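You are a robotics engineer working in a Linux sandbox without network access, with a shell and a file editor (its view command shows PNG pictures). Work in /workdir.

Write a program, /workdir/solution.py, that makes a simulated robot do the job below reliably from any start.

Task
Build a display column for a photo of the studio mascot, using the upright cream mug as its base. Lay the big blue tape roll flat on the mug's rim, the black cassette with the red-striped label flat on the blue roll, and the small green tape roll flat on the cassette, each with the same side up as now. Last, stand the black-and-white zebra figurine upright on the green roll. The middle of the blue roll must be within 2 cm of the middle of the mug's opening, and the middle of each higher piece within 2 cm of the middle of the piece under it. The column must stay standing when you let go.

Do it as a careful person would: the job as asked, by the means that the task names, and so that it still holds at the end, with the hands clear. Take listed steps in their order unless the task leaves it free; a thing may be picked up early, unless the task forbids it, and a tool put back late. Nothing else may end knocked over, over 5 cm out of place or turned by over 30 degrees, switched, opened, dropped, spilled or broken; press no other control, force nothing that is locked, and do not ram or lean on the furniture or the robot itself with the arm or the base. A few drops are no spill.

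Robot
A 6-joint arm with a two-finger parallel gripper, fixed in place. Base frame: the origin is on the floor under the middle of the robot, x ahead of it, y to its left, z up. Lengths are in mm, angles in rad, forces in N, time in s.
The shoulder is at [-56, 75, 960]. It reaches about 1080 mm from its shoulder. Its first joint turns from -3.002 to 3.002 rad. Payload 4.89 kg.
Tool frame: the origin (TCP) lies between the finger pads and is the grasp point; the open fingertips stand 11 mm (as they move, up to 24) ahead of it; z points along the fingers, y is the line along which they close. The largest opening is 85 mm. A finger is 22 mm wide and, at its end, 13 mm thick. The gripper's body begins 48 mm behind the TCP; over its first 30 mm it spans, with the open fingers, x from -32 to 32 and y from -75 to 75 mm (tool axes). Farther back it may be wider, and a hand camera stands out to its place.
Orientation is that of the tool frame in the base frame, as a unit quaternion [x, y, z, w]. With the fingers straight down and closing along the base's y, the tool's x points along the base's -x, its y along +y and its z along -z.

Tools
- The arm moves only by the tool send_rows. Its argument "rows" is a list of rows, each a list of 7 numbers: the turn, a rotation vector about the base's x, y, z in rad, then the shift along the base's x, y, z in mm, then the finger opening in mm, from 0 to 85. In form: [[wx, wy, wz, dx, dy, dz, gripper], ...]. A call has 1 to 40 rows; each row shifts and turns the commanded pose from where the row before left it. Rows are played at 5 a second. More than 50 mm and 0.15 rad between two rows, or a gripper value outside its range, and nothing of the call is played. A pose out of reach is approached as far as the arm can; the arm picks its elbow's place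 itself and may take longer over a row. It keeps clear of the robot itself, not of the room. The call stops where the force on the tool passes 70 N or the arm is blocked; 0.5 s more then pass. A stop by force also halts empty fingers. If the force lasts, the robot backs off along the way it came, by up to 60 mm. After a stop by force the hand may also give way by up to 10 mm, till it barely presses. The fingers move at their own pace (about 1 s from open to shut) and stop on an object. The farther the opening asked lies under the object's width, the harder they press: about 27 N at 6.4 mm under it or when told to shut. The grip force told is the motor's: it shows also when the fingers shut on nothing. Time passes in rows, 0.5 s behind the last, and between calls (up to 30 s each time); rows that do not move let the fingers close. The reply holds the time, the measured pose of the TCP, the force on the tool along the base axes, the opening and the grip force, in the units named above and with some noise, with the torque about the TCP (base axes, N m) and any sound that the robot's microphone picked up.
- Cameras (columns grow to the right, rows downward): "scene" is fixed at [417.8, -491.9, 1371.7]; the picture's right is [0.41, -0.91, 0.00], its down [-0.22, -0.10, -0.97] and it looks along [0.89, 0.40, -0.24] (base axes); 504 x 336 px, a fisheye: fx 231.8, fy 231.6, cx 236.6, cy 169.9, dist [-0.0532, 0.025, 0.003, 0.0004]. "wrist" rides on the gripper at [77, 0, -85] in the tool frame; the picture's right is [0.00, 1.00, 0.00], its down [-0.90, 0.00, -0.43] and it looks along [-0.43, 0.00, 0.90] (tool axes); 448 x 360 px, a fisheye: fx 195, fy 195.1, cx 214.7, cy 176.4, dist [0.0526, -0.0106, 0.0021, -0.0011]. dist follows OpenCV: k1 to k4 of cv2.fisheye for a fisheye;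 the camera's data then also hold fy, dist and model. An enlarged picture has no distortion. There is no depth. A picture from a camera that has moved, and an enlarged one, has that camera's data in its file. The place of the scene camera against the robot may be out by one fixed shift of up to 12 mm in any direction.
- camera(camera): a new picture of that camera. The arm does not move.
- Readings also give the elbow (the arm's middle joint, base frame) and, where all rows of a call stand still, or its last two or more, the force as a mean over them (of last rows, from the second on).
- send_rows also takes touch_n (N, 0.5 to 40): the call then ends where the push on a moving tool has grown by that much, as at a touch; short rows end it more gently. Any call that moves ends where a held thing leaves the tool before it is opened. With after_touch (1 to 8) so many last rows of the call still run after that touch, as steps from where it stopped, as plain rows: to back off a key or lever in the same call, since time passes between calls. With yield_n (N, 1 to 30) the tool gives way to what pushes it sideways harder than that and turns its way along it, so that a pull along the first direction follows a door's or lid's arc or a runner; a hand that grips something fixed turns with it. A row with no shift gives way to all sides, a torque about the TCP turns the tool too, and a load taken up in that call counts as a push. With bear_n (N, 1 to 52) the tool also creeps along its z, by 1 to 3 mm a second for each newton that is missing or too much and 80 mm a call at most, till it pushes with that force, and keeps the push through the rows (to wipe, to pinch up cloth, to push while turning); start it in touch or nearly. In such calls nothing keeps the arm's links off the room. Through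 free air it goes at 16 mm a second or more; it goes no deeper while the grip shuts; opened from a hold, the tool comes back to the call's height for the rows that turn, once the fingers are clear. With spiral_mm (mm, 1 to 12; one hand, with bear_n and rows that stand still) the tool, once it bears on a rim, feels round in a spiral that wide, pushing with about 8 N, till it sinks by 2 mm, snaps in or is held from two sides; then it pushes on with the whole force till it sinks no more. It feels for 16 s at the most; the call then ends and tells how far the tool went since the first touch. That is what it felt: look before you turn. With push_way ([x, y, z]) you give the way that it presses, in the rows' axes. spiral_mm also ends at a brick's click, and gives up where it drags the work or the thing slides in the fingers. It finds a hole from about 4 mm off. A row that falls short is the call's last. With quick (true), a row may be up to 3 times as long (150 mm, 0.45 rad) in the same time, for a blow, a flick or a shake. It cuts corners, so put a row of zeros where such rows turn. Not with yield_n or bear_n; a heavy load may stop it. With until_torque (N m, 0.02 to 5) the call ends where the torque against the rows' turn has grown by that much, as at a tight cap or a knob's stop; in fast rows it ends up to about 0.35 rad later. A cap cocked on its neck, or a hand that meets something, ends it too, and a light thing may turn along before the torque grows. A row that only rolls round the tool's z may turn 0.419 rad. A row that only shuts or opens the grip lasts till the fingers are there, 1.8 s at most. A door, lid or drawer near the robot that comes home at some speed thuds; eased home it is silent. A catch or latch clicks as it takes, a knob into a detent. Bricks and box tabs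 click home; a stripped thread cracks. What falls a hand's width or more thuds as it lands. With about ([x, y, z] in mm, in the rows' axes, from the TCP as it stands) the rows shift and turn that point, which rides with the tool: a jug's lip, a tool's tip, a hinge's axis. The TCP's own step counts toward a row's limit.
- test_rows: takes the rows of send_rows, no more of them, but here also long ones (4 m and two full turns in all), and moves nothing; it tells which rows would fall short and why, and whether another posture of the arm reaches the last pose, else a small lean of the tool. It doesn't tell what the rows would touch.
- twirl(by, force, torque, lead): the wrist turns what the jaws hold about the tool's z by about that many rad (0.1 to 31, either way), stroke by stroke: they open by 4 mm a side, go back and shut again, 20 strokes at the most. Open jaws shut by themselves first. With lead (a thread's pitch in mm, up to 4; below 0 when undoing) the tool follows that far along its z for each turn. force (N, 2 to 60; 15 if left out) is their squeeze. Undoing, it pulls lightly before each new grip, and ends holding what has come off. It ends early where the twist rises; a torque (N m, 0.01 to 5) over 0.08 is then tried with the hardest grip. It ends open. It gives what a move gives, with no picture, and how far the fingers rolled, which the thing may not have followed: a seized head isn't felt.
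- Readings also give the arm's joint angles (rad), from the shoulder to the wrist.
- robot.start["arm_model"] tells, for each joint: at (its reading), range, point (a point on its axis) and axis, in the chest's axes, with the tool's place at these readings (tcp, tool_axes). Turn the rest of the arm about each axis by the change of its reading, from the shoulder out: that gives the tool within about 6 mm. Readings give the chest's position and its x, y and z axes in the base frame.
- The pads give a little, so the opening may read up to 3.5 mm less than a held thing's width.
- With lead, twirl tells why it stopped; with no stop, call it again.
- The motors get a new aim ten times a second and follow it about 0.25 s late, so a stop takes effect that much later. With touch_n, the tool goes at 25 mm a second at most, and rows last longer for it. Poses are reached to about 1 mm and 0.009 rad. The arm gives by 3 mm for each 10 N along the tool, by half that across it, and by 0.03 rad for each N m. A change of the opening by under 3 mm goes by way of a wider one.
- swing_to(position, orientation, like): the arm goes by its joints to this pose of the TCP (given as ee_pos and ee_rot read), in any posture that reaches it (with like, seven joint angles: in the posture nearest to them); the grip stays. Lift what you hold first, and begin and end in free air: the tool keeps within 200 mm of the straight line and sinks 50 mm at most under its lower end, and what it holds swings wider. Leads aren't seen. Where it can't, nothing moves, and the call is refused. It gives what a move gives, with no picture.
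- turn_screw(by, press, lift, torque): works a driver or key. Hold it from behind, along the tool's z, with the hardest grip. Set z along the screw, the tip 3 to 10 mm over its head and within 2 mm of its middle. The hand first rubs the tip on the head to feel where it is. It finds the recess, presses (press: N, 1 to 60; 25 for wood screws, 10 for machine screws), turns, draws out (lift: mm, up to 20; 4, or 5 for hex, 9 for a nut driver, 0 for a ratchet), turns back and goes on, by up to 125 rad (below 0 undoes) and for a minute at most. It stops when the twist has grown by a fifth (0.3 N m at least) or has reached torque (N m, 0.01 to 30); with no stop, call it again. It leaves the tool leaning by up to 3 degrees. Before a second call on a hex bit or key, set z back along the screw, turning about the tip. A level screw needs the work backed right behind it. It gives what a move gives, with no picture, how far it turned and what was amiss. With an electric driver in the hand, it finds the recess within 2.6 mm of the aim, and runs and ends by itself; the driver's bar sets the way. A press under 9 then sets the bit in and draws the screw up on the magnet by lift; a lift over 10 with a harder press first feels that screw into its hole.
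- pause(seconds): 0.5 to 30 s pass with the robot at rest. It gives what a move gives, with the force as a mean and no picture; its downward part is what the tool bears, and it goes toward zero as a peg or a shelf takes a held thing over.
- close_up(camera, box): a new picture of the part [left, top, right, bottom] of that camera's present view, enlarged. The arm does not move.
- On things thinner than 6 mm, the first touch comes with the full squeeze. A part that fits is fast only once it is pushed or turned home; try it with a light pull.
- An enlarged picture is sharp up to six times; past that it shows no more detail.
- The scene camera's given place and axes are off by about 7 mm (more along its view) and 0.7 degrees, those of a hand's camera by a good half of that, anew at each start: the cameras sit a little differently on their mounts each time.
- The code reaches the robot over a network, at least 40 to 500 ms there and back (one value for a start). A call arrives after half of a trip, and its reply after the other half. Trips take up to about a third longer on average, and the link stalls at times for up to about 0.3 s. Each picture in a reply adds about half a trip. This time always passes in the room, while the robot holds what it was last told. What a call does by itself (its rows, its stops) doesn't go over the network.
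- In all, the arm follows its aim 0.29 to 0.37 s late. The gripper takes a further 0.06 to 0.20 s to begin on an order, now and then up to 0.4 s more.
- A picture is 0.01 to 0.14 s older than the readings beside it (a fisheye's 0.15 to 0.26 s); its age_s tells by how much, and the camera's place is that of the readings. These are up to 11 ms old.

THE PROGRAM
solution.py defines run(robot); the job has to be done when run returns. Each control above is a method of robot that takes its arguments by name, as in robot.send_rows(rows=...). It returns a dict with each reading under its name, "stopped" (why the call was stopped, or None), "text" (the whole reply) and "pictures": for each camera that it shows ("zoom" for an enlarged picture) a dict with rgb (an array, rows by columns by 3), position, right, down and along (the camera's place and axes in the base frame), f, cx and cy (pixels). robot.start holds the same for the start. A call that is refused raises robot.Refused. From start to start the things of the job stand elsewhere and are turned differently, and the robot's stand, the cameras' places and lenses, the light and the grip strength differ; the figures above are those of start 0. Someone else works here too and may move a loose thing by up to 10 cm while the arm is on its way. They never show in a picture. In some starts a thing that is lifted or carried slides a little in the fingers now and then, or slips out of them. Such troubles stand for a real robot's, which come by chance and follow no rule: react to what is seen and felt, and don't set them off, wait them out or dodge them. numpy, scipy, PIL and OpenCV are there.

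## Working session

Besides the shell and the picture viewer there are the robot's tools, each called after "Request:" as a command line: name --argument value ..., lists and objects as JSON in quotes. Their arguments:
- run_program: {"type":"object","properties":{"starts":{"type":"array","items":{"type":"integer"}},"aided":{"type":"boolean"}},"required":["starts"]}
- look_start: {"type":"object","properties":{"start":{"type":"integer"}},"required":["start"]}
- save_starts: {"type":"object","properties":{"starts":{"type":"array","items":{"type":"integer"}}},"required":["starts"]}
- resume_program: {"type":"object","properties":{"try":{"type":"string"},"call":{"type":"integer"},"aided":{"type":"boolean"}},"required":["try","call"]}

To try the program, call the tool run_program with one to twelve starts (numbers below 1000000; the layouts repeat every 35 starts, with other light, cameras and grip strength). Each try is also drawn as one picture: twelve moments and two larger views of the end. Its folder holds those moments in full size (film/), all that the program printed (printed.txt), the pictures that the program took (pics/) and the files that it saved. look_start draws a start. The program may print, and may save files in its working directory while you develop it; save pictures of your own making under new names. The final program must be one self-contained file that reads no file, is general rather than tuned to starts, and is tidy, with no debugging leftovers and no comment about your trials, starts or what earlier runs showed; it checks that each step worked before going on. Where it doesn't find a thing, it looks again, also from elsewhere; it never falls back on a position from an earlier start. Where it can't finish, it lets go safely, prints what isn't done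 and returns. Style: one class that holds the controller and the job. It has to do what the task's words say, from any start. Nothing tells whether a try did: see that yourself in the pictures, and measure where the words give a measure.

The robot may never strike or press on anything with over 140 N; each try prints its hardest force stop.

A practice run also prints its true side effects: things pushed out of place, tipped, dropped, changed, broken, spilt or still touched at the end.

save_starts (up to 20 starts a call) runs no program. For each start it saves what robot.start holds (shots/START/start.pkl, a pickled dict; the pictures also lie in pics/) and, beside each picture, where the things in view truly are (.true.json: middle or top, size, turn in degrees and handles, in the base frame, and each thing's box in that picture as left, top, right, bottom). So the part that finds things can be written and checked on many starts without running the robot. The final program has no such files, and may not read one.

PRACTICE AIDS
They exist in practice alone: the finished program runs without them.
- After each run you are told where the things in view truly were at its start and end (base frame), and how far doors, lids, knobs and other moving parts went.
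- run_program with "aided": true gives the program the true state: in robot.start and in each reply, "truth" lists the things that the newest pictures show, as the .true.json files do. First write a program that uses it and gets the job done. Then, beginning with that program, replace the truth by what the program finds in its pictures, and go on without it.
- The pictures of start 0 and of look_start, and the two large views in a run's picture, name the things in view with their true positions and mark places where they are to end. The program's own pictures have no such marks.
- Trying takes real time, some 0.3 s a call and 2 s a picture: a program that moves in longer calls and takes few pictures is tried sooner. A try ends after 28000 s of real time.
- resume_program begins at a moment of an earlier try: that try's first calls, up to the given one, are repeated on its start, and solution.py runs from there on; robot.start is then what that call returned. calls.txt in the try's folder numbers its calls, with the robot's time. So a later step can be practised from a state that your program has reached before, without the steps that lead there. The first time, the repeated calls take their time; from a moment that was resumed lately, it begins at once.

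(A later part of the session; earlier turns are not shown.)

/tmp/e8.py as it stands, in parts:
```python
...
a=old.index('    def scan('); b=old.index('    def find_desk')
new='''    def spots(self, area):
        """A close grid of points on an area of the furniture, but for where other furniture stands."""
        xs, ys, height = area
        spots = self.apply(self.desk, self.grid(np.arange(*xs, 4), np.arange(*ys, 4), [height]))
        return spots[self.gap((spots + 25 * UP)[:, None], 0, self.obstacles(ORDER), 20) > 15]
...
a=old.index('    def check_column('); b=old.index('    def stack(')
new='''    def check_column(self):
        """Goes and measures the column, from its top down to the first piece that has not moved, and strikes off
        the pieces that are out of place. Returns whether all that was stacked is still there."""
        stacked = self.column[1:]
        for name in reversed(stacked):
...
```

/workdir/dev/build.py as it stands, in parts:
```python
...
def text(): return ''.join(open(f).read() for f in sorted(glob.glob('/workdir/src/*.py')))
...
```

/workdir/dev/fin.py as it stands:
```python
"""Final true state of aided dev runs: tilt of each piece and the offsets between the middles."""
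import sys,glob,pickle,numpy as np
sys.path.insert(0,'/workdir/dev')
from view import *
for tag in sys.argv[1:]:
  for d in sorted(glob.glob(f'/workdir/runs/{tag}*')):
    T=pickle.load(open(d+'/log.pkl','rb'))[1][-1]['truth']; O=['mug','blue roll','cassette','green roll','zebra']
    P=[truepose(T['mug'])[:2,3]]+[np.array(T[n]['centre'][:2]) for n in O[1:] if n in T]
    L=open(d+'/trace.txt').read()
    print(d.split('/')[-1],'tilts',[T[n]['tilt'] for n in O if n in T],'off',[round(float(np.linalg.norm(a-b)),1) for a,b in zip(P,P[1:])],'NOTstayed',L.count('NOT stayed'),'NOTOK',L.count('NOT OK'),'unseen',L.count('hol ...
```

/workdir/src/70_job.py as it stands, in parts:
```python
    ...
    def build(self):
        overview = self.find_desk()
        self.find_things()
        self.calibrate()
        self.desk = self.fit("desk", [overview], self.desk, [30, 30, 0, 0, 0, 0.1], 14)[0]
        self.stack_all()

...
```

Request:
run_program --starts '[73,75]' --aided true

```text
start 73: the program ran to its end; ended at 406 s after 169 calls; force stops 0; side effects: none; picture: runs/041_start73/film.png
truly, at the start (base frame, mm): masking tape middle [764.0, 1.0, 812.0], turned 41.0 degrees; mug middle [614.0, -99.0, 847.0], turned -96.0 degrees; cassette middle [875.0, 78.0, 804.0], turned -135.0 degrees; insulating tape middle [865.0, -118.0, 809.0], turned 97.0 degrees; zebra figurine middle [402.0, -706.0, 1056.0], turned -157.0 degrees; computer middle [737.0, -593.0, 1221.0], turned -135.0 degrees; slim hard drive middle [552.0, -619.0, 980.0], turned -135.0 degrees; direct box middle [415.0, -684.0, 992.0], turned -140.0 degrees; controller volume knob middle [514.0, -472.0, 877.0], turned to 100.0 degrees (shut 0.0, open 270.0); controller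 phones knob middle [552.0, -437.0, 875.0], turned to 0.0 degrees (shut 0.0, open 270.0); controller talk level knob middle [466.0, -517.0, 873.0], turned to 100.0 degrees (shut 0.0, open 270.0); controller cue knob middle [438.0, -549.0, 876.0], turned to 160.0 degrees (shut 0.0, open 270.0); white drive cord middle [570.0, -709.0, 1022.0]; grey backup drive middle [728.0, -509.0, 986.0], turned -145.0 degrees; monitor controller middle [550.0, -478.0, 873.0], turned -136.0 degrees; black drive cord middle [689.0, -622.0, 1003.0]
truly, at the end (base frame, mm): masking tape middle [616.0, -81.0, 907.0], turned 5.0 degrees; mug middle [614.0, -99.0, 847.0], turned -96.0 degrees; cassette middle [615.0, -81.0, 924.0], turned -159.0 degrees; insulating tape middle [614.0, -80.0, 938.0], turned 75.0 degrees; zebra figurine middle [616.0, -73.0, 991.0], turned -100.0 degrees
truly, parts that move: controller volume knob turns from 0 (shut) to 270 (open) degrees: 100 at the start, 100 to 100 on the way, 100 at the end; controller phones knob turns from 0 (shut) to 270 (open) degrees: 0 at the start, 0 to 0 on the way, 0 at the end; controller talk level knob turns from 0 (shut) to 270 (open) degrees: 100 at the start, 100 to 100 on the way, 100 at the end; controller cue knob turns from 0 (shut) to 270 (open) degrees: 160 at the start, 160 to 160 on the way, 160 at the end; interface level dial turns from 0 (shut) to 270 (open) degrees: 130 at the start, 130 to 130 on the way, 130 at the end; piano c 2 key turns from 0 (shut) to 3 (open) degrees: -0 at the start, -0 to -0 on the way, -0 at the end; interface link button slides from 0 (shut) to 2 (open) mm: -0 at the start, -0 to -0 on the way, -0 at the end; interface cut button slides from 0 (shut) to 2 (open) mm: -0 at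 the start, -0 to -0 on the way, -0 at the end
Trying again: the cassette was not between the fingers.
The column stands.

start 75: the program ran to its end; ended at 374 s after 166 calls; force stops 0; side effects: none; picture: runs/041_start75/film.png
truly, at the start (base frame, mm): masking tape middle [742.0, -21.0, 812.0], turned -135.0 degrees; mug middle [833.0, -139.0, 847.0], turned 135.0 degrees; cassette middle [867.0, 120.0, 804.0], turned -135.0 degrees; insulating tape middle [929.0, -78.0, 809.0], turned 136.0 degrees; zebra figurine middle [402.0, -706.0, 1056.0], turned -157.0 degrees
truly, at the end (base frame, mm): masking tape middle [846.0, -151.0, 907.0], turned -145.0 degrees; mug middle [833.0, -139.0, 847.0], turned 135.0 degrees; cassette middle [844.0, -147.0, 924.0], turned -60.0 degrees; insulating tape middle [841.0, -144.0, 938.0], turned 104.0 degrees; zebra figurine middle [846.0, -139.0, 991.0], turned -131.0 degrees
truly, parts that move: interface level dial turns from 0 (shut) to 270 (open) degrees: 130 at the start, 130 to 130 on the way, 130 at the end; piano c 2 key turns from 0 (shut) to 3 (open) degrees: -0 at the start, -0 to -0 on the way, -0 at the end; piano d 2 key turns from 0 (shut) to 3 (open) degrees: -0 at the start, -0 to -0 on the way, -0 at the end; piano e 2 key turns from 0 (shut) to 3 (open) degrees: -0 at the start, -0 to -0 on the way, -0 at the end; interface link button slides from 0 (shut) to 2 (open) mm: -0 at the start, -0 to -0 on the way, -0 at the end; interface cut button slides from 0 (shut) to 2 (open) mm: -0 at the start, -0 to -0 on the way, -0 at the end; interface 48v button slides from 0 (shut) to 2 (open) mm: -0 at the start, -0 to -0 on the way, -0 at the end; recorder record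 button slides from 0 (shut) to 2 (open) mm: -0 at the start, -0 to -0 on the way, -0 at the end
The column stands.
```

```bash
cd /workdir/dev; python3 fin.py 041; grep -A12 "pick cassette" /workdir/runs/041_start73/trace.txt | head -20 | cut -c1-110
```

```text
041_start73 tilts [0, 0, 0, 0, 0] off [0.9, 1.0, 1.4, 7.3] NOTstayed 2 NOTOK 0 unseen 0 sides 
041_start75 tilts [0, 0, 0, 0, 0] off [1.5, 4.5, 4.2, 7.1] NOTstayed 2 NOTOK 0 unseen 0 sides 
61 142 pick cassette
64 153   #29 cassette 0.98 122 err [0.5, 0.5, 0.0] tilt 0.0/0
67 160   #30 cassette 0.16 18 err [13.6, -57.4, 0.0] tilt 0.0/0
68 165 locate cassette
70 169   #31 cassette 0.13 16 err [11.5, -59.0, 0.0] tilt 0.0/0
71 169   #32 cassette 0.98 122 err [-0.0, -0.4, 0.0] tilt 0.0/0
71 169 locate cassette
73 174   #33 cassette 1.0 124 err [0.0, 0.4, 0.0] tilt 0.0/0
73 174 check_column
73 174 locate blue roll
75 179   #34 blue roll 1.0 88 err [-0.0, -0.2, 0.0] tilt 0.0/0
75 179 stack cassette
75 179 locate cassette
--
77 184 pick cassette
80 193   #36 cassette 0.97 120 err [0.3, 0.7, 0.0] tilt 0.0/0
83 200   #37 cassette 0.96 119 err [0.6, 0.6, 0.0] tilt 0.0/0
88 210   #38 cassette 0.93 103 err [-0.2, 0.7, 0.6] tilt 0.4/0
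88 210  held 64.2 tilt 0.3 [0.0, 0.9, 1.0, 1.9, 1.6, -0.8]
88 210 put
```

Request:
run_program --starts '[86,87,88,89,90,91,93,94,95,96,97,98]' --aided true

```text
start 86: the program ran to its end; ended at 360 s after 162 calls; force stops 0; side effects: none; picture: runs/042_start86/film.png
truly, at the start (base frame, mm): masking tape middle [670.0, -54.0, 812.0], turned 120.0 degrees; mug middle [580.0, -208.0, 847.0], turned 130.0 degrees; cassette middle [754.0, 48.0, 804.0], turned -135.0 degrees; insulating tape middle [829.0, -150.0, 809.0], turned -5.0 degrees; zebra figurine middle [367.0, -742.0, 1056.0], turned -157.0 degrees
truly, at the end (base frame, mm): masking tape middle [593.0, -222.0, 907.0], turned 86.0 degrees; mug middle [580.0, -208.0, 847.0], turned 130.0 degrees; cassette middle [594.0, -223.0, 924.0], turned -130.0 degrees; insulating tape middle [594.0, -222.0, 938.0], turned -35.0 degrees; zebra figurine middle [598.0, -215.0, 991.0], turned -110.0 degrees
truly, parts that move: interface level dial turns from 0 (shut) to 270 (open) degrees: 130 at the start, 130 to 130 on the way, 130 at the end; piano c 2 key turns from 0 (shut) to 3 (open) degrees: -0 at the start, -0 to -0 on the way, -0 at the end; interface link button slides from 0 (shut) to 2 (open) mm: -0 at the start, -0 to -0 on the way, -0 at the end; interface cut button slides from 0 (shut) to 2 (open) mm: -0 at the start, -0 to -0 on the way, -0 at the end; interface 48v button slides from 0 (shut) to 2 (open) mm: -0 at the start, -0 to -0 on the way, -0 at the end; recorder record button slides from 0 (shut) to 2 (open) mm: -0 at the start, -0 to -0 on the way, -0 at the end; interface mute button slides from 0 (shut) to 2 (open) mm: -0 at the start, -0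 to -0 on the way, -0 at the end; interface phase button slides from 0 (shut) to 2 (open) mm: -0 at the start, -0 to -0 on the way, -0 at the end
The column stands.

start 87: the program ran to its end; ended at 467 s after 191 calls; force stops 0; side effects: none; picture: runs/042_start87/film.png
truly, at the start (base frame, mm): masking tape middle [288.0, -709.0, 812.0], turned 96.0 degrees; mug middle [68.0, -649.0, 847.0], turned 70.0 degrees; cassette middle [338.0, -581.0, 804.0], turned 180.0 degrees; insulating tape middle [253.0, -904.0, 809.0], turned -17.0 degrees; zebra figurine middle [-516.0, -883.0, 1056.0], turned 158.0 degrees; recorder new button middle [496.0, -760.0, 875.0], slid to -0.0 (shut 0.0, open 2.0); recorder check button middle [478.0, -764.0, 875.0], slid to -0.0 (shut 0.0, open 2.0); recorder power button middle [514.0, -756.0, 875.0], slid to -0.0 (shut 0.0, open 2.0); recorder play button middle [459.0, -768.0, 875.0], slid to -0.0 (shut 0.0, open 2.0); recorder record button middle [441.0, -772.0, 875.0], slid to -0.0 (shut 0.0, open 2.0); jack adapter middle [483.0, -842.0, 1000.0], turned -148.0 degrees; jack adapter middle [463.0, -855.0, 1000.0], turned -155.0 degrees; jack adapter middle [450.0, -864.0, 1000.0], turned -150.0 degrees; portable recorder middle [483.0, -788.0, 848.0], turned -168.0 degrees
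truly, at the end (base frame, mm): masking tape middle [63.0, -667.0, 907.0], turned 61.0 degrees; mug middle [68.0, -649.0, 847.0], turned 70.0 degrees; cassette middle [63.0, -668.0, 924.0], turned 170.0 degrees; insulating tape middle [64.0, -668.0, 938.0], turned -40.0 degrees; zebra figurine middle [70.0, -669.0, 991.0], turned 158.0 degrees
truly, parts that move: recorder new button slides from 0 (shut) to 2 (open) mm: -0 at the start, -0 to -0 on the way, -0 at the end; recorder check button slides from 0 (shut) to 2 (open) mm: -0 at the start, -0 to -0 on the way, -0 at the end; recorder power button slides from 0 (shut) to 2 (open) mm: -0 at the start, -0 to -0 on the way, -0 at the end; recorder play button slides from 0 (shut) to 2 (open) mm: -0 at the start, -0 to -0 on the way, -0 at the end; recorder record button slides from 0 (shut) to 2 (open) mm: -0 at the start, -0 to -0 on the way, -0 at the end; interface link button slides from 0 (shut) to 2 (open) mm: -0 at the start, -0 to -0 on the way, -0 at the end; piano c 2 key turns from 0 (shut) to 3 (open) degrees: -0 at the start, -0 to -0 on the way, -0 at the end; interface level dial turns from 0 (shut) to 270 (open) degrees: 130 at the start, 130 to 130 on the way, 130 at the end
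The column stands.

start 88: the program ran to its end; ended at 396 s after 183 calls; force stops 0; side effects: none; picture: runs/042_start88/film.png
truly, at the start (base frame, mm): masking tape middle [778.0, -56.0, 812.0], turned -135.0 degrees; mug middle [669.0, -159.0, 847.0], turned 111.0 degrees; cassette middle [902.0, -1.0, 804.0], turned -135.0 degrees; insulating tape middle [889.0, -225.0, 809.0], turned -148.0 degrees; zebra figurine middle [437.0, -741.0, 1056.0], turned -157.0 degrees
truly, at the end (base frame, mm): masking tape middle [675.0, -175.0, 907.0], turned -174.0 degrees; mug middle [669.0, -159.0, 847.0], turned 111.0 degrees; cassette middle [674.0, -176.0, 924.0], turned -159.0 degrees; insulating tape middle [674.0, -174.0, 938.0], turned -171.0 degrees; zebra figurine middle [676.0, -167.0, 991.0], turned -101.0 degrees
truly, parts that move: recorder record button slides from 0 (shut) to 2 (open) mm: -0 at the start, -0 to -0 on the way, -0 at the end; recorder play button slides from 0 (shut) to 2 (open) mm: -0 at the start, -0 to -0 on the way, -0 at the end; recorder check button slides from 0 (shut) to 2 (open) mm: -0 at the start, -0 to -0 on the way, -0 at the end; interface level dial turns from 0 (shut) to 270 (open) degrees: 130 at the start, 130 to 130 on the way, 130 at the end; interface link button slides from 0 (shut) to 2 (open) mm: -0 at the start, -0 to -0 on the way, -0 at the end; interface cut button slides from 0 (shut) to 2 (open) mm: -0 at the start, -0 to -0 on the way, -0 at the end; interface 48v button slides from 0 (shut) to 2 (open) mm: -0 at the start, -0 to -0 on the way, -0 at the end; interface mute button slides from 0 (shut) to 2 (open) mm: -0 at the start, -0 to -0 on the way, -0 at the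 end
The column stands.

start 89: the program ran to its end; ended at 490 s after 193 calls; force stops 0; side effects: none; picture: runs/042_start89/film.png
truly, at the start (base frame, mm): masking tape middle [689.0, -6.0, 812.0], turned -16.0 degrees; mug middle [624.0, -183.0, 847.0], turned 121.0 degrees; cassette middle [613.0, 144.0, 804.0], turned -90.0 degrees; insulating tape middle [931.0, 1.0, 809.0], turned 174.0 degrees; zebra figurine middle [884.0, -715.0, 1056.0], turned -112.0 degrees; ctrl key middle [640.0, -289.0, 807.0], slid to -0.0 (shut 0.0, open 2.0); fn key middle [639.0, -313.0, 807.0], slid to -0.0 (shut 0.0, open 2.0); shift key middle [658.0, -299.0, 809.0], slid to -0.0 (shut 0.0, open 2.0); alt key middle [639.0, -336.0, 807.0], slid to -0.0 (shut 0.0, open 2.0); caps key middle [676.0, -295.0, 810.0], slid to -0.0 (shut 0.0, open 2.0); z key middle [657.0, -329.0, 809.0], slid to -0.0 (shut 0.0, open 2.0); x key middle [656.0, -348.0, 809.0], slid to -0.0 (shut 0.0, open 2.0); tab key middle [694.0, -293.0, 812.0], slid to -0.0 (shut 0.0, open 2.0); s key middle [675.0, -339.0, 810.0], slid to -0.0 (shut 0.0, open 2.0); c key middle [656.0, -367.0, 809.0], slid to -0.0 (shut 0.0, open 2.0); d key middle [674.0, -358.0, 810.0], slid to -0.0 (shut 0.0, open 2.0)
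truly, at the end (base frame, mm): masking tape middle [633.0, -199.0, 907.0], turned -52.0 degrees; mug middle [624.0, -183.0, 847.0], turned 121.0 degrees; cassette middle [633.0, -199.0, 924.0], turned -170.0 degrees; insulating tape middle [629.0, -201.0, 938.0], turned 122.0 degrees; zebra figurine middle [628.0, -193.0, 991.0], turned -71.0 degrees
truly, parts that move: ctrl key slides from 0 (shut) to 2 (open) mm: -0 at the start, -0 to -0 on the way, -0 at the end; fn key slides from 0 (shut) to 2 (open) mm: -0 at the start, -0 to -0 on the way, -0 at the end; shift key slides from 0 (shut) to 2 (open) mm: -0 at the start, -0 to -0 on the way, -0 at the end; alt key slides from 0 (shut) to 2 (open) mm: -0 at the start, -0 to -0 on the way, -0 at the end; caps key slides from 0 (shut) to 2 (open) mm: -0 at the start, -0 to -0 on the way, -0 at the end; z key slides from 0 (shut) to 2 (open) mm: -0 at the start, -0 to -0 on the way, -0 at the end; x key slides from 0 (shut) to 2 (open) mm: -0 at the start, -0 to -0 on the way, -0 at the end; tab key slides from 0 (shut) to 2 (open) mm: -0 at the start, -0 to -0 on the way, -0 at the end
Trying again: the cassette slipped out of the fingers.
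The column stands.

start 90: the program ran to its end; ended at 380 s after 170 calls; force stops 0; side effects: none; picture: runs/042_start90/film.png
truly, at the start (base frame, mm): masking tape middle [723.0, 1.0, 812.0], turned -155.0 degrees; mug middle [628.0, -136.0, 847.0], turned 45.0 degrees; cassette middle [897.0, 1.0, 804.0], turned -135.0 degrees; insulating tape middle [870.0, 138.0, 809.0], turned 89.0 degrees; zebra figurine middle [402.0, -706.0, 1056.0], turned -157.0 degrees; controller volume knob middle [514.0, -472.0, 877.0], turned to 100.0 degrees (shut 0.0, open 270.0); controller phones knob middle [552.0, -437.0, 875.0], turned to 0.0 degrees (shut 0.0, open 270.0); controller talk level knob middle [466.0, -517.0, 873.0], turned to 100.0 degrees (shut 0.0, open 270.0); alt key middle [396.0, -361.0, 807.0], slid to -0.0 (shut 0.0, open 2.0); menu key middle [379.0, -377.0, 807.0], slid to -0.0 (shut 0.0, open 2.0); space bar middle [446.0, -313.0, 807.0], slid to -0.0 (shut 0.0, open 2.0); ctrl key middle [357.0, -398.0, 807.0], slid to -0.0 (shut 0.0, open 2.0); shift key middle [371.0, -409.0, 809.0], slid to -0.0 (shut 0.0, open 2.0); controller cue knob middle [438.0, -549.0, 876.0], turned to 160.0 degrees (shut 0.0, open 270.0); return key middle [380.0, -426.0, 810.0], slid to -0.0 (shut 0.0, open 2.0); computer keyboard middle [420.0, -401.0, 807.0], turned -137.0 degrees
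truly, at the end (base frame, mm): masking tape middle [616.0, -149.0, 907.0], turned -176.0 degrees; mug middle [628.0, -136.0, 847.0], turned 45.0 degrees; cassette middle [617.0, -149.0, 924.0], turned -160.0 degrees; insulating tape middle [617.0, -148.0, 938.0], turned 56.0 degrees; zebra figurine middle [620.0, -140.0, 991.0], turned -100.0 degrees
truly, parts that move: controller volume knob turns from 0 (shut) to 270 (open) degrees: 100 at the start, 100 to 100 on the way, 100 at the end; controller phones knob turns from 0 (shut) to 270 (open) degrees: 0 at the start, 0 to 0 on the way, 0 at the end; controller talk level knob turns from 0 (shut) to 270 (open) degrees: 100 at the start, 100 to 100 on the way, 100 at the end; alt key slides from 0 (shut) to 2 (open) mm: -0 at the start, -0 to -0 on the way, -0 at the end; menu key slides from 0 (shut) to 2 (open) mm: -0 at the start, -0 to -0 on the way, -0 at the end; space bar slides from 0 (shut) to 2 (open) mm: -0 at the start, -0 to -0 on the way, -0 at the end; ctrl key slides from 0 (shut) to 2 (open) mm: -0 at the start, -0 to -0 on the way, -0 at the end; shift key slides from 0 (shut) to 2 (open) mm: -0 at the start, -0 to -0 on the way, -0 at the end
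Trying again: the cassette slipped out of the fingers.
The column stands.

start 91: the program ran to its end; ended at 486 s after 188 calls; force stops 0; side effects: none; picture: runs/042_start91/film.png
truly, at the start (base frame, mm): masking tape middle [495.0, -155.0, 812.0], turned 80.0 degrees; mug middle [511.0, -299.0, 847.0], turned 179.0 degrees; cassette middle [588.0, -7.0, 804.0], turned -90.0 degrees; insulating tape middle [793.0, -122.0, 809.0], turned -42.0 degrees; jack adapter middle [714.0, 100.0, 1000.0], turned -60.0 degrees; pocket tuner middle [761.0, 26.0, 1013.0], turned -59.0 degrees; recorder record button middle [622.0, 92.0, 875.0], slid to -0.0 (shut 0.0, open 2.0); recorder play button middle [618.0, 110.0, 875.0], slid to -0.0 (shut 0.0, open 2.0); recorder check button middle [614.0, 128.0, 875.0], slid to -0.0 (shut 0.0, open 2.0); recorder new button middle [610.0, 146.0, 875.0], slid to -0.0 (shut 0.0, open 2.0); wooden wedge middle [801.0, -81.0, 1006.0], turned -130.0 degrees; recorder power button middle [606.0, 164.0, 875.0], slid to -0.0 (shut 0.0, open 2.0); portable recorder middle [638.0, 133.0, 848.0], turned -78.0 degrees; concrete block middle [843.0, 69.0, 1018.0], turned -62.0 degrees; active speaker middle [888.0, 70.0, 1184.0], turned -68.0 degrees; interface link button middle [625.0, -279.0, 836.0], slid to -0.0 (shut 0.0, open 2.0)
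truly, at the end (base frame, mm): masking tape middle [531.0, -298.0, 907.0], turned 25.0 degrees; mug middle [511.0, -299.0, 847.0], turned 179.0 degrees; cassette middle [531.0, -299.0, 924.0], turned -150.0 degrees; insulating tape middle [530.0, -301.0, 938.0], turned -72.0 degrees; zebra figurine middle [531.0, -291.0, 991.0], turned -83.0 degrees; jack adapter middle [692.0, 133.0, 1000.0], turned -58.0 degrees; jack adapter middle [705.0, 113.0, 1000.0], turned -65.0 degrees; jack adapter middle [714.0, 100.0, 1000.0], turned -60.0 degrees; passive speaker middle [854.0, 79.0, 1411.0], turned -64.0 degrees; pocket tuner middle [761.0, 26.0, 1013.0], turned -59.0 degrees
truly, parts that move: recorder record button slides from 0 (shut) to 2 (open) mm: -0 at the start, -0 to -0 on the way, -0 at the end; recorder play button slides from 0 (shut) to 2 (open) mm: -0 at the start, -0 to -0 on the way, -0 at the end; recorder check button slides from 0 (shut) to 2 (open) mm: -0 at the start, -0 to -0 on the way, -0 at the end; recorder new button slides from 0 (shut) to 2 (open) mm: -0 at the start, -0 to -0 on the way, -0 at the end; recorder power button slides from 0 (shut) to 2 (open) mm: -0 at the start, -0 to -0 on the way, -0 at the end; interface link button slides from 0 (shut) to 2 (open) mm: -0 at the start, -0 to -0 on the way, -0 at the end; interface cut button slides from 0 (shut) to 2 (open) mm: -0 at the start, -0 to -0 on the way, -0 at the end; interface 48v button slides from 0 (shut) to 2 (open) mm: -0 at the start, -0 to -0 on the way, -0 at the end
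The column stands.

start 93: the program ran to its end; ended at 415 s after 175 calls; force stops 0; side effects: none; picture: runs/042_start93/film.png
truly, at the start (base frame, mm): masking tape middle [544.0, 201.0, 812.0], turned 111.0 degrees; mug middle [689.0, 277.0, 847.0], turned 97.0 degrees; cassette middle [520.0, 458.0, 804.0], turned -90.0 degrees; insulating tape middle [811.0, 435.0, 809.0], turned 22.0 degrees; zebra figurine middle [783.0, -415.0, 1056.0], turned -112.0 degrees; wooden shim middle [795.0, 85.0, 973.0], turned -104.0 degrees; controller trim a knob middle [694.0, -37.0, 869.0], turned to 135.0 degrees (shut 0.0, open 270.0); interface level dial middle [688.0, 69.0, 846.0], turned to 130.0 degrees (shut 0.0, open 270.0); controller trim b knob middle [693.0, -61.0, 869.0], turned to 150.0 degrees (shut 0.0, open 270.0); tick key middle [612.0, 11.0, 814.0], slid to -0.0 (shut 0.0, open 2.0); tab key middle [594.0, 7.0, 812.0], slid to -0.0 (shut 0.0, open 2.0); esc key middle [630.0, 8.0, 815.0], slid to -0.0 (shut 0.0, open 2.0); caps key middle [576.0, 5.0, 810.0], slid to -0.0 (shut 0.0, open 2.0); interface mute button middle [675.0, 135.0, 836.0], slid to -0.0 (shut 0.0, open 2.0); 1 key middle [612.0, -8.0, 814.0], slid to -0.0 (shut 0.0, open 2.0); f1 key middle [630.0, -13.0, 815.0], slid to -0.0 (shut 0.0, open 2.0)
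truly, at the end (base frame, mm): masking tape middle [690.0, 258.0, 907.0], turned 111.0 degrees; mug middle [689.0, 277.0, 847.0], turned 97.0 degrees; cassette middle [690.0, 258.0, 924.0], turned -180.0 degrees; insulating tape middle [690.0, 259.0, 938.0], turned -23.0 degrees; zebra figurine middle [690.0, 266.0, 991.0], turned -81.0 degrees
truly, parts that move: controller trim a knob turns from 0 (shut) to 270 (open) degrees: 135 at the start, 135 to 135 on the way, 135 at the end; interface level dial turns from 0 (shut) to 270 (open) degrees: 130 at the start, 130 to 130 on the way, 130 at the end; controller trim b knob turns from 0 (shut) to 270 (open) degrees: 150 at the start, 150 to 150 on the way, 150 at the end; tick key slides from 0 (shut) to 2 (open) mm: -0 at the start, -0 to -0 on the way, -0 at the end; tab key slides from 0 (shut) to 2 (open) mm: -0 at the start, -0 to -0 on the way, -0 at the end; esc key slides from 0 (shut) to 2 (open) mm: -0 at the start, -0 to -0 on the way, -0 at the end; caps key slides from 0 (shut) to 2 (open) mm: -0 at the start, -0 to -0 on the way, -0 at the end; interface mute button slides from 0 (shut) to 2 (open) mm: -0 at the start, -0 to -0 on the way, -0 at the end
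The column stands.

start 94: the program ran to its end; ended at 402 s after 165 calls; force stops 0; side effects: none; picture: runs/042_start94/film.png
truly, at the start (base frame, mm): masking tape middle [781.0, -17.0, 812.0], turned -129.0 degrees; mug middle [703.0, -125.0, 847.0], turned 153.0 degrees; cassette middle [936.0, 112.0, 804.0], turned -135.0 degrees; insulating tape middle [898.0, -126.0, 809.0], turned -93.0 degrees; zebra figurine middle [473.0, -706.0, 1056.0], turned -157.0 degrees; controller volume knob middle [585.0, -472.0, 877.0], turned to 100.0 degrees (shut 0.0, open 270.0); controller phones knob middle [623.0, -437.0, 875.0], turned to 0.0 degrees (shut 0.0, open 270.0); controller talk level knob middle [536.0, -517.0, 873.0], turned to 100.0 degrees (shut 0.0, open 270.0); controller cue knob middle [509.0, -549.0, 876.0], turned to 160.0 degrees (shut 0.0, open 270.0); alt key middle [467.0, -361.0, 807.0], slid to -0.0 (shut 0.0, open 2.0); menu key middle [450.0, -377.0, 807.0], slid to -0.0 (shut 0.0, open 2.0); slim hard drive middle [622.0, -619.0, 980.0], turned -135.0 degrees; shift key middle [442.0, -409.0, 809.0], slid to -0.0 (shut 0.0, open 2.0); ctrl key middle [428.0, -398.0, 807.0], slid to -0.0 (shut 0.0, open 2.0); space bar middle [517.0, -313.0, 807.0], slid to -0.0 (shut 0.0, open 2.0); return key middle [451.0, -425.0, 810.0], slid to -0.0 (shut 0.0, open 2.0)
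truly, at the end (base frame, mm): masking tape middle [720.0, -135.0, 907.0], turned -163.0 degrees; mug middle [703.0, -125.0, 847.0], turned 153.0 degrees; cassette middle [722.0, -137.0, 924.0], turned -170.0 degrees; insulating tape middle [721.0, -139.0, 938.0], turned -107.0 degrees; zebra figurine middle [722.0, -132.0, 991.0], turned -100.0 degrees
truly, parts that move: controller volume knob turns from 0 (shut) to 270 (open) degrees: 100 at the start, 100 to 100 on the way, 100 at the end; controller phones knob turns from 0 (shut) to 270 (open) degrees: 0 at the start, 0 to 0 on the way, 0 at the end; controller talk level knob turns from 0 (shut) to 270 (open) degrees: 100 at the start, 100 to 100 on the way, 100 at the end; controller cue knob turns from 0 (shut) to 270 (open) degrees: 160 at the start, 160 to 160 on the way, 160 at the end; alt key slides from 0 (shut) to 2 (open) mm: -0 at the start, -0 to -0 on the way, -0 at the end; menu key slides from 0 (shut) to 2 (open) mm: -0 at the start, -0 to -0 on the way, -0 at the end; shift key slides from 0 (shut) to 2 (open) mm: -0 at the start, -0 to -0 on the way, -0 at the end; ctrl key slides from 0 (shut) to 2 (open) mm: -0 at the start, -0 to -0 on the way, -0 at the end
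The column stands.

start 95: the program ran to its end; ended at 403 s after 177 calls; force stops 0; side effects: none; picture: runs/042_start95/film.png
truly, at the start (base frame, mm): masking tape middle [192.0, -626.0, 812.0], turned 69.0 degrees; mug middle [9.0, -627.0, 847.0], turned 10.0 degrees; cassette middle [389.0, -631.0, 804.0], turned 180.0 degrees; insulating tape middle [320.0, -911.0, 809.0], turned -172.0 degrees; zebra figurine middle [-515.0, -884.0, 1056.0], turned 158.0 degrees; recorder record button middle [442.0, -772.0, 875.0], slid to -0.0 (shut 0.0, open 2.0); recorder play button middle [460.0, -768.0, 875.0], slid to -0.0 (shut 0.0, open 2.0); jack adapter middle [483.0, -842.0, 1000.0], turned -148.0 degrees; recorder check button middle [478.0, -764.0, 875.0], slid to -0.0 (shut 0.0, open 2.0); jack adapter middle [463.0, -855.0, 1000.0], turned -155.0 degrees; recorder new button middle [496.0, -760.0, 875.0], slid to -0.0 (shut 0.0, open 2.0); jack adapter middle [450.0, -864.0, 1000.0], turned -150.0 degrees; recorder power button middle [514.0, -756.0, 875.0], slid to -0.0 (shut 0.0, open 2.0)
truly, at the end (base frame, mm): masking tape middle [-9.0, -629.0, 907.0], turned 135.0 degrees; mug middle [9.0, -627.0, 847.0], turned 10.0 degrees; cassette middle [-10.0, -629.0, 924.0], turned 160.0 degrees; insulating tape middle [-11.0, -628.0, 938.0], turned 154.0 degrees; zebra figurine middle [-7.0, -634.0, 991.0], turned 138.0 degrees
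truly, parts that move: recorder record button slides from 0 (shut) to 2 (open) mm: -0 at the start, -0 to -0 on the way, -0 at the end; recorder play button slides from 0 (shut) to 2 (open) mm: -0 at the start, -0 to -0 on the way, -0 at the end; recorder check button slides from 0 (shut) to 2 (open) mm: -0 at the start, -0 to -0 on the way, -0 at the end; recorder new button slides from 0 (shut) to 2 (open) mm: -0 at the start, -0 to -0 on the way, -0 at the end; recorder power button slides from 0 (shut) to 2 (open) mm: -0 at the start, -0 to -0 on the way, -0 at the end; interface link button slides from 0 (shut) to 2 (open) mm: -0 at the start, -0 to -0 on the way, -0 at the end; interface cut button slides from 0 (shut) to 2 (open) mm: -0 at the start, -0 to -0 on the way, -0 at the end; interface level dial turns from 0 (shut) to 270 (open) degrees: 130 at the start, 130 to 130 on the way, 130 at the end
The column stands.

start 96: the program ran to its end; ended at 341 s after 154 calls; force stops 0; side effects: none; picture: runs/042_start96/film.png
truly, at the start (base frame, mm): masking tape middle [663.0, -23.0, 812.0], turned 137.0 degrees; mug middle [531.0, -128.0, 847.0], turned 179.0 degrees; cassette middle [816.0, 11.0, 804.0], turned -135.0 degrees; insulating tape middle [746.0, -145.0, 809.0], turned -28.0 degrees; zebra figurine middle [331.0, -706.0, 1056.0], turned -157.0 degrees; computer middle [666.0, -593.0, 1221.0], turned -135.0 degrees; wooden shim middle [693.0, -360.0, 973.0], turned -149.0 degrees; grey backup drive middle [658.0, -509.0, 986.0], turned -145.0 degrees; controller phones knob middle [482.0, -437.0, 875.0], turned to 0.0 degrees (shut 0.0, open 270.0); controller volume knob middle [443.0, -472.0, 877.0],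 turned to 100.0 degrees (shut 0.0, open 270.0); slim hard drive middle [481.0, -619.0, 980.0], turned -135.0 degrees; ground lift switch middle [381.0, -626.0, 988.0], turned to -0.0 degrees (shut 0.0, open 24.0); leather pick pouch middle [745.0, -394.0, 982.0], turned 143.0 degrees; black drive cord middle [618.0, -622.0, 1003.0]; controller talk level knob middle [395.0, -517.0, 873.0], turned to 100.0 degrees (shut 0.0, open 270.0); monitor controller middle [479.0, -478.0, 873.0], turned -136.0 degrees
truly, at the end (base frame, mm): masking tape middle [549.0, -129.0, 907.0], turned 113.0 degrees; mug middle [531.0, -128.0, 847.0], turned 179.0 degrees; cassette middle [549.0, -128.0, 924.0], turned -160.0 degrees; insulating tape middle [547.0, -128.0, 938.0], turned -35.0 degrees; zebra figurine middle [550.0, -121.0, 991.0], turned -110.0 degrees
truly, parts that move: controller phones knob turns from 0 (shut) to 270 (open) degrees: 0 at the start, 0 to 0 on the way, 0 at the end; controller volume knob turns from 0 (shut) to 270 (open) degrees: 100 at the start, 100 to 100 on the way, 100 at the end; ground lift switch turns from 0 (shut) to 24 (open) degrees: -0 at the start, -0 to -0 on the way, -0 at the end; controller talk level knob turns from 0 (shut) to 270 (open) degrees: 100 at the start, 100 to 100 on the way, 100 at the end; interface level dial turns from 0 (shut) to 270 (open) degrees: 130 at the start, 130 to 130 on the way, 130 at the end; piano c 2 key turns from 0 (shut) to 3 (open) degrees: -0 at the start, -0 to -0 on the way, -0 at the end; piano d 2 key turns from 0 (shut) to 3 (open) degrees: -0 at the start, -0 to -0 on the way, -0 at the end; piano e 2 key turns from 0 (shut) to 3 (open) degrees: -0 at the start, -0 to -0 on the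 way, -0 at the end
The column stands.

start 97: the program ran to its end; ended at 514 s after 238 calls; force stops 0; side effects: none; picture: runs/042_start97/film.png
truly, at the start (base frame, mm): masking tape middle [460.0, 427.0, 812.0], turned 50.0 degrees; mug middle [555.0, 313.0, 847.0], turned 154.0 degrees; cassette middle [352.0, 604.0, 804.0], turned -45.0 degrees; insulating tape middle [691.0, 647.0, 809.0], turned -20.0 degrees; zebra figurine middle [1130.0, 119.0, 1056.0], turned -67.0 degrees; recorder power button middle [313.0, 757.0, 875.0], slid to -0.0 (shut 0.0, open 2.0); recorder new button middle [328.0, 747.0, 875.0], slid to -0.0 (shut 0.0, open 2.0); recorder check button middle [344.0, 737.0, 875.0], slid to -0.0 (shut 0.0, open 2.0); recorder play button middle [359.0, 726.0, 875.0], slid to -0.0 (shut 0.0, open 2.0)
truly, at the end (base frame, mm): masking tape middle [571.0, 305.0, 907.0], turned 9.0 degrees; mug middle [555.0, 313.0, 847.0], turned 154.0 degrees; cassette middle [572.0, 304.0, 924.0], turned -120.0 degrees; insulating tape middle [572.0, 305.0, 938.0], turned -28.0 degrees; zebra figurine middle [566.0, 307.0, 991.0], turned -40.0 degrees
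truly, parts that move: recorder power button slides from 0 (shut) to 2 (open) mm: -0 at the start, -0 to -0 on the way, -0 at the end; recorder new button slides from 0 (shut) to 2 (open) mm: -0 at the start, -0 to -0 on the way, -0 at the end; recorder check button slides from 0 (shut) to 2 (open) mm: -0 at the start, -0 to -0 on the way, -0 at the end; recorder play button slides from 0 (shut) to 2 (open) mm: -0 at the start, -0 to -0 on the way, -0 at the end; interface level dial turns from 0 (shut) to 270 (open) degrees: 130 at the start, 130 to 130 on the way, 130 at the end; interface link button slides from 0 (shut) to 2 (open) mm: -0 at the start, -0 to -0 on the way, -0 at the end; interface cut button slides from 0 (shut) to 2 (open) mm: -0 at the start, -0 to -0 on the way, -0 at the end; interface 48v button slides from 0 (shut) to 2 (open) mm: -0 at the start, -0 to -0 on the way, -0 at the end
Trying again: the cassette slipped out of the fingers.
Trying again: the green roll slipped out of the fingers.
The column stands.

start 98: the program ran to its end; ended at 360 s after 155 calls; force stops 0; side effects: none; picture: runs/042_start98/film.png
truly, at the start (base frame, mm): masking tape middle [720.0, 24.0, 812.0], turned 115.0 degrees; mug middle [606.0, -86.0, 847.0], turned -76.0 degrees; cassette middle [846.0, 106.0, 804.0], turned -135.0 degrees; insulating tape middle [909.0, 32.0, 809.0], turned 106.0 degrees; zebra figurine middle [367.0, -671.0, 1056.0], turned -157.0 degrees; computer middle [701.0, -557.0, 1221.0], turned -135.0 degrees; slim hard drive middle [516.0, -584.0, 980.0], turned -135.0 degrees; grey backup drive middle [693.0, -474.0, 986.0], turned -145.0 degrees; controller phones knob middle [517.0, -402.0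, 875.0], turned to 0.0 degrees (shut 0.0, open 270.0); controller volume knob middle [478.0, -437.0, 877.0], turned to 100.0 degrees (shut 0.0, open 270.0); wooden shim middle [728.0, -325.0, 973.0], turned -149.0 degrees; controller talk level knob middle [430.0, -482.0, 873.0], turned to 100.0 degrees (shut 0.0, open 270.0); black drive cord middle [653.0, -586.0, 1003.0]; direct box middle [380.0, -648.0, 992.0], turned -140.0 degrees; controller cue knob middle [403.0, -514.0, 876.0], turned to 160.0 degrees (shut 0.0, open 270.0); white drive cord middle [535.0, -674.0, 1022.0]
truly, at the end (base frame, mm): masking tape middle [603.0, -69.0, 907.0], turned 75.0 degrees; mug middle [606.0, -86.0, 847.0], turned -76.0 degrees; cassette middle [603.0, -69.0, 924.0], turned -110.0 degrees; insulating tape middle [603.0, -69.0, 938.0], turned 76.0 degrees; zebra figurine middle [603.0, -60.0, 991.0], turned -91.0 degrees
truly, parts that move: controller phones knob turns from 0 (shut) to 270 (open) degrees: 0 at the start, 0 to 0 on the way, 0 at the end; controller volume knob turns from 0 (shut) to 270 (open) degrees: 100 at the start, 100 to 100 on the way, 100 at the end; controller talk level knob turns from 0 (shut) to 270 (open) degrees: 100 at the start, 100 to 100 on the way, 100 at the end; controller cue knob turns from 0 (shut) to 270 (open) degrees: 160 at the start, 160 to 160 on the way, 160 at the end; interface level dial turns from 0 (shut) to 270 (open) degrees: 130 at the start, 130 to 130 on the way, 130 at the end; piano c 2 key turns from 0 (shut) to 3 (open) degrees: -0 at the start, -0 to -0 on the way, -0 at the end; piano d 2 key turns from 0 (shut) to 3 (open) degrees: -0 at the start, -0 to -0 on the way, -0 at the end; piano e 2 key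 turns from 0 (shut) to 3 (open) degrees: -0 at the start, -0 to -0 on the way, -0 at the end
The column stands.
```

```bash
cd /workdir/dev; python3 fin.py 042; tail -qn1 /workdir/runs/042*/trace.txt | tr '\n' ';'; awk 'length>120' /workdir/src/*.py | wc -l
```

```text
042_start86 tilts [0, 0, 0, 0, 0] off [1.0, 1.4, 1.0, 8.1] NOTstayed 0 NOTOK 0 unseen 0 sides 
042_start87 tilts [0, 0, 0, 0, 0] off [1.5, 1.0, 1.0, 6.1] NOTstayed 0 NOTOK 0 unseen 0 sides 
042_start88 tilts [0, 0, 0, 0, 0] off [1.9, 1.4, 2.0, 7.3] NOTstayed 2 NOTOK 0 unseen 0 sides 
042_start89 tilts [0, 0, 0, 0, 0] off [0.8, 0.0, 4.5, 8.1] NOTstayed 0 NOTOK 0 unseen 0 sides 
042_start90 tilts [0, 0, 0, 0, 0] off [1.5, 1.0, 1.0, 8.5] NOTstayed 0 NOTOK 0 unseen 0 sides 
042_start91 tilts [0, 0, 0, 0, 0] off [1.7, 1.0, 2.2, 10.0] NOTstayed 2 NOTOK 0 unseen 0 sides 
042_start93 tilts [0, 0, 0, 0, 0] off [1.3, 0.0, 1.0, 7.0] NOTstayed 1 NOTOK 0 unseen 0 sides 
042_start94 tilts [0, 0, 0, 0, 0] off [1.4, 2.8, 2.2, 7.1] NOTstayed 0 NOTOK 0 unseen 0 sides 
042_start95 tilts [0, 0, 0, 0, 0] off [1.5, 1.0, 1.4, 7.2] NOTstayed 2 NOTOK 0 unseen 0 sides 
042_start96 tilts [0, 0, 0, 0, 0] off [1.2, 1.0, 2.0, 7.6] NOTstayed 0 NOTOK 0 unseen 0 sides 
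042_start97 tilts [0, 0, 0, 0, 0] off [1.1, 1.4, 1.0, 6.3] NOTstayed 2 NOTOK 0 unseen 0 sides 0.3/0 0.23/0 0.11/0 0.28/0 0.23/0 0.09/0 0.25/0 0.11/0
042_start98 tilts [0, 0, 0, 0, 0] off [2.1, 0.0, 0.0, 9.0] NOTstayed 2 NOTOK 0 unseen 0 sides 
162 360 end cpu 111;191 467 end cpu 109;183 396 end cpu 117;193 490 end cpu 114;170 380 end cpu 103;188 486 end cpu 98;175 415 end cpu 101;165 402 end cpu 110;177 403 end cpu 86;154 341 end cpu 99;238 514 end cpu 133;155 360 end cpu 96;11
```

```bash
cd /workdir/dev; cat moved.py | head -30; python3 moved.py 03 04 2>&1 | tail -40; python3 drops.py 03 04 2>&1 | tail -30
```

```text
import sys; sys.path.insert(0,'/workdir/dev')
from view import *
np.set_printoptions(suppress=True,precision=0)
for tag in sys.argv[1:]:
  for d in sorted(glob.glob(f'/workdir/runs/{tag}*')):
    try: st,recs=pickle.load(open(d+'/log.pkl','rb'))
    except: continue
    s=int(d.split('start')[1]); D=np.linalg.inv(truedesk(s)); first={}; touched=set()
    for k,r in enumerate(recs):
        if r['held']: touched.add(r['held'][0])
        if r['grip']==0 and not r['held'] and len(r['column'])==3: touched.add('green roll')
        for n,t in r['truth'].items():
            P=truepose(t)
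            if n in first and n not in touched and np.linalg.norm((P-first[n])[:3,3])>6:
                print(d.split('/')[-1],k,n,'col',len(r['column']),(D@first[n])[:3,3],'->',(D@P)[:3,3],'tilt',t['tilt'],'dyaw',np.degrees(np.arctan2(*(np.linalg.inv(first[n])@P)[1::-1,0])).round())
            first[n]=P
030_start15 14 blue roll col 1 [  68. -348.  800.] -> [  82. -419.  800.] tilt 0 dyaw 3.0
030_start31 12 mug col 1 [ 101. -537.  800.] -> [  50. -510.  800.] tilt 0 dyaw 3.0
031_start44 19 mug col 1 [  73. -502.  800.] -> [  63. -537.  800.] tilt 0 dyaw -30.0
032_start39 8 blue roll col 1 [ 119. -342.  800.] -> [ 111. -405.  800.] tilt 0 dyaw -1.0
032_start46 95 green roll col 3 [ 261. -226.  800.] -> [ 220. -286.  800.] tilt 0 dyaw -0.0
033_start47 8 blue roll col 1 [ 199. -296.  800.] -> [ 184. -228.  800.] tilt 0 dyaw 2.0
033_start49 12 mug col 1 [  93. -492.  800.] -> [ 117. -545.  800.] tilt 0 dyaw -1.0
033_start55 37 green roll col 3 [  67. -137.  800.] -> [ 116. -212.  800.] tilt 0 dyaw 1.0
033_start58 8 blue roll col 1 [  94. -449.  800.] -> [ 130. -356.  800.] tilt 0 dyaw -2.0
035_start56 14 blue roll col 1 [  94. -355.  800.] -> [ 191. -360.  800.] tilt 0 dyaw 0.0
037_start47 12 mug col 1 [ 113. -477.  800.] -> [  92. -395.  800.] tilt 0 dyaw -6.0
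038_start68 8 blue roll col 1 [  90. -340.  800.] -> [  76. -289.  800.] tilt 0 dyaw -0.0
040_start69 14 blue roll col 1 [  79. -361.  800.] -> [ 132. -383.  800.] tilt 0 dyaw 1.0
040_start70 8 blue roll col 1 [  62. -326.  800.] -> [  82. -373.  800.] tilt 0 dyaw -2.0
040_start79 8 blue roll col 1 [  90. -340.  800.] -> [ 175. -381.  800.] tilt 0 dyaw -1.0
040_start84 13 mug col 1 [  93. -492.  800.] -> [  98. -436.  800.] tilt 0 dyaw -0.0
041_start73 30 cassette col 2 [ 113. -176.  800.] -> [  52. -137.  800.] tilt 0 dyaw 4.0
042_start86 8 blue roll col 1 [  61. -364.  800.] -> [ 146. -360.  800.] tilt 0 dyaw 4.0
042_start87 8 blue roll col 1 [ 158. -261.  800.] -> [ 108. -336.  800.] tilt 0 dyaw -1.0
042_start88 8 blue roll col 1 [  90. -340.  800.] -> [ 173. -372.  800.] tilt 0 dyaw 2.0
042_start94 8 blue roll col 1 [  64. -360.  800.] -> [ 123. -360.  800.] tilt 0 dyaw 4.0
031_start38 #21 F blue roll tcp [ 104. -424. 1001.] -> [  45. -467.  907.] tilt 0 mug [  42. -471.] 48s survey
031_start39 #19 F blue roll tcp [ 165. -345.  950.] -> [ 121. -341.  812.] tilt 0 mug [  56. -521.] 35s pick
031_start39 #36 F cassette tcp [ 125. -150.  969.] -> [ 129. -139.  804.] tilt 0 mug [  56. -521.] 34s pick
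031_start39 #53 F green roll tcp [  45. -529.  965.] -> [  70. -539.  938.] tilt 0 mug [  56. -521.] 122s survey
031_start40 #26 F blue roll tcp [ 219. -396.  939.] -> [ 138. -498.  812.] tilt 180 mug [ 257. -358.] 191s survey rummage
031_start44 #19 F blue roll tcp [ 106. -491.  938.] -> [ 142. -438.  812.] tilt 180 mug [  63. -537.] 138s survey rummage
032_start38 #22 F blue roll tcp [ 105. -424. 1003.] -> [ 142. -410.  812.] tilt 180 mug [  42. -471.] 36s pick
032_start38 #46 F cassette tcp [  33. -471.  951.] -> [ 136. -372.  804.] tilt 180 mug [  42. -471.] 115s survey pick
032_start38 #84 F green roll tcp [  28. -472.  968.] -> [  50. -455.  938.] tilt 0 mug [  42. -471.] 40s pick
032_start39 #28 F blue roll tcp [ 168. -352.  950.] -> [ 148. -347.  812.] tilt 0 mug [  56. -521.] 41s pick
032_start39 #48 F cassette tcp [ 127. -150.  968.] -> [ 124. -142.  804.] tilt 0 mug [  56. -521.] 40s pick
032_start39 #66 F green roll tcp [  43. -529.  964.] -> [  69. -540.  938.] tilt 0 mug [  56. -521.] 42s pick
032_start40 blue roll still held
032_start40 #34 F cassette tcp [ 233. -350.  954.] -> [ 232. -353.  924.] tilt 0 mug [ 257. -354.] 42s pick
032_start40 #51 F green roll tcp [ 243. -358.  968.] -> [ 254. -257.  809.] tilt 0 mug [ 257. -354.] 122s pick pull_out
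032_start44 #20 F blue roll tcp [  98. -470.  944.] -> [ 111. -468.  856.] tilt 90 mug [  73. -504.] 115s survey rummage
032_start45 #20 F blue roll tcp [ 126. -479.  937.] -> [ 105. -393.  812.] tilt 0 mug [  98. -502.] 39s pick
032_start45 #44 F cassette tcp [  46. -211.  965.] -> [  46. -214.  804.] tilt 0 mug [  98. -502.] 32s pick
032_start46 #29 F cassette tcp [  77. -489.  954.] -> [  24. -364.  804.] tilt 180 mug [  90. -487.] 97s survey pick
032_start46 #103 F green roll tcp [ 219. -290.  977.] -> [ 246. -349.  809.] tilt 180 mug [  90. -487.] 39s pick
033_start49 #31 real cassette tcp [  46. -183.  967.] -> [-149. -180.   32.] tilt 90 mug [ 117. -545.] 132s survey rummage examine examine examine
035_start49 #20 real blue roll tcp [ 161. -459.  991.] -> [ 195. -381.  812.] tilt 0 mug [  93. -492.] 65s pick
035_start49 #90 real zebra tcp [ 333. -879. 1120.] -> [ 412. -966. 1003.] tilt 82 mug [  93. -492.] 164s survey rummage
035_start56 #43 real cassette tcp [ 161. -326.  878.] -> [ 176. -276.  804.] tilt 0 mug [ 129. -499.] 43s pick
040_start73 #32 real cassette tcp [ 131. -298.  968.] -> [ 157. -305.  804.] tilt 0 mug [  42. -471.] 38s pick
040_start74 #56 real green roll tcp [ 135. -364.  878.] -> [ 187. -249.  809.] tilt 0 mug [  56. -521.] 51s pick
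040_start85 #31 real cassette tcp [ 168. -293.  876.] -> [ 173. -278.  804.] tilt 0 mug [ 101. -537.] 109s examine survey pick
042_start89 #28 real cassette tcp [ 128. -338.  876.] -> [ 115. -307.  804.] tilt 0 mug [  83. -549.] 44s pick
042_start97 #32 real cassette tcp [ 147. -381.  877.] -> [ 139. -365.  804.] tilt 0 mug [  69. -540.] 29s pick
042_start97 #49 real green roll tcp [ 137. -399.  875.] -> [ 184. -296.  809.] tilt 0 mug [  69. -540.] 60s pick
```

```bash
cd /workdir/dev; awk 'length>120 {print FILENAME":"FNR": "$0}' /workdir/src/*.py | cut -c14-; python3 - <<'E'
import re,ast,build
t=build.text(); tree=ast.parse(t)
names=[n.name for n in ast.walk(tree) if isinstance(n,ast.FunctionDef)]+[x.id for n in tree.body if isinstance(n,ast.Assign) for tg in n.targets for x in ast.walk(tg) if isinstance(x,ast.Name)]
print('once:',[n for n in names if len(re.findall(r'\b'+n+r'\b',t))<2])
for f in ast.walk(tree):
    if isinstance(f,ast.FunctionDef):
        st={x.id for x in ast.walk(f) if isinstance(x,ast.Name) and isinstance(x.ctx,ast.Store)}|{a.arg for a in f.args.args}
        ld={x.id for x in ast.walk(f) if isinstance(x,ast.Name) and isinstance(x.ctx,ast.Load)}
        if st-ld-{'_','self'}: print(f.name,'unused',st-ld-{'_'})
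print('no doc:',[f.name for f in tree.body[-2].body if isinstance(f,ast.FunctionDef) and not ast.get_docstring(f)])
E
python3 -m pyflakes --version; python3 -m pycodestyle --version
```

```text
00_head.py:55: # The robot's own mast and the room in which its head turns, as prisms in the base frame: middle, half sizes, corner radius.
00_head.py:109: BRIGHT, BLUE, GREEN, RED, PALE = np.array([[0.4, 0.4, 0.4], [-0.6, 0, 0.6], [-0.8, 1.6, -0.8], [1.4, -1.4, 0], [-2, 0, 2]])
20_motion.py:74:         offsets = self.random.uniform(30, 330, (count, 1)) * self.random.uniform([-1, -0.6, -0.1], [0.1, 0.6, 1], (count, 3))
40_marks.py:54:                 points, way, normal = (rows[some][:, axes] for rows in (points, way / steps[:, None], normal + 0.2 * UP))
50_finding.py:25:         distance = np.median(np.linalg.norm(self.apply(to_camera, self.apply(poses[len(poses) // 2], marks[:, 0])), axis=1))
50_finding.py:142:             poses = best.repeat(20, 0) @ self.nudge(self.random.normal(0, span * LOOSE / [14, 14, 14, 7, 7, 7], (4000, 6)))
50_finding.py:176:         spots = spots[self.sample(blue, self.project(picture, spots.reshape(440, -1, 1, 3) + band)).sum(-1).ravel() > 1.5]
55_looking.py:26:         costs = np.abs(np.arccos(np.clip(-rays[:, 2], -1, 1)) - steep) + 1.5 * self.glare(target, eyes) + distances / 400
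55_looking.py:119:         image = np.dstack([np.log(picture["colour"]) @ np.float32(PALE), picture["clear"] * (picture["rgb"].max(2) < 240)])
55_looking.py:151:             self.view(name, self.apply(self.places[name], self.outline(name, levels=(1,))), (170, 210, 260, 340), earlier)
60_handling.py:250:             far, heading, rise = *self.grid(np.arange(100, 320, 20), np.arange(24) * np.pi / 12).T, (pose - self.tool())[2, 3]
once: ['run', '__init__']
no doc: ['__init__', 'turn_of', 'apply', 'shifted', 'tool', 'joints', 'prisms', 'radius', 'is_askew', 'is_upturned', 'set_grip', 'swing', 'camera_pose', 'project', 'sample', 'look', 'merit', 'is_good', 'draw_back', 'is_on_column', 'build', 'work']
python3.13: No module named pyflakes
python3.13: No module named pycodestyle
```

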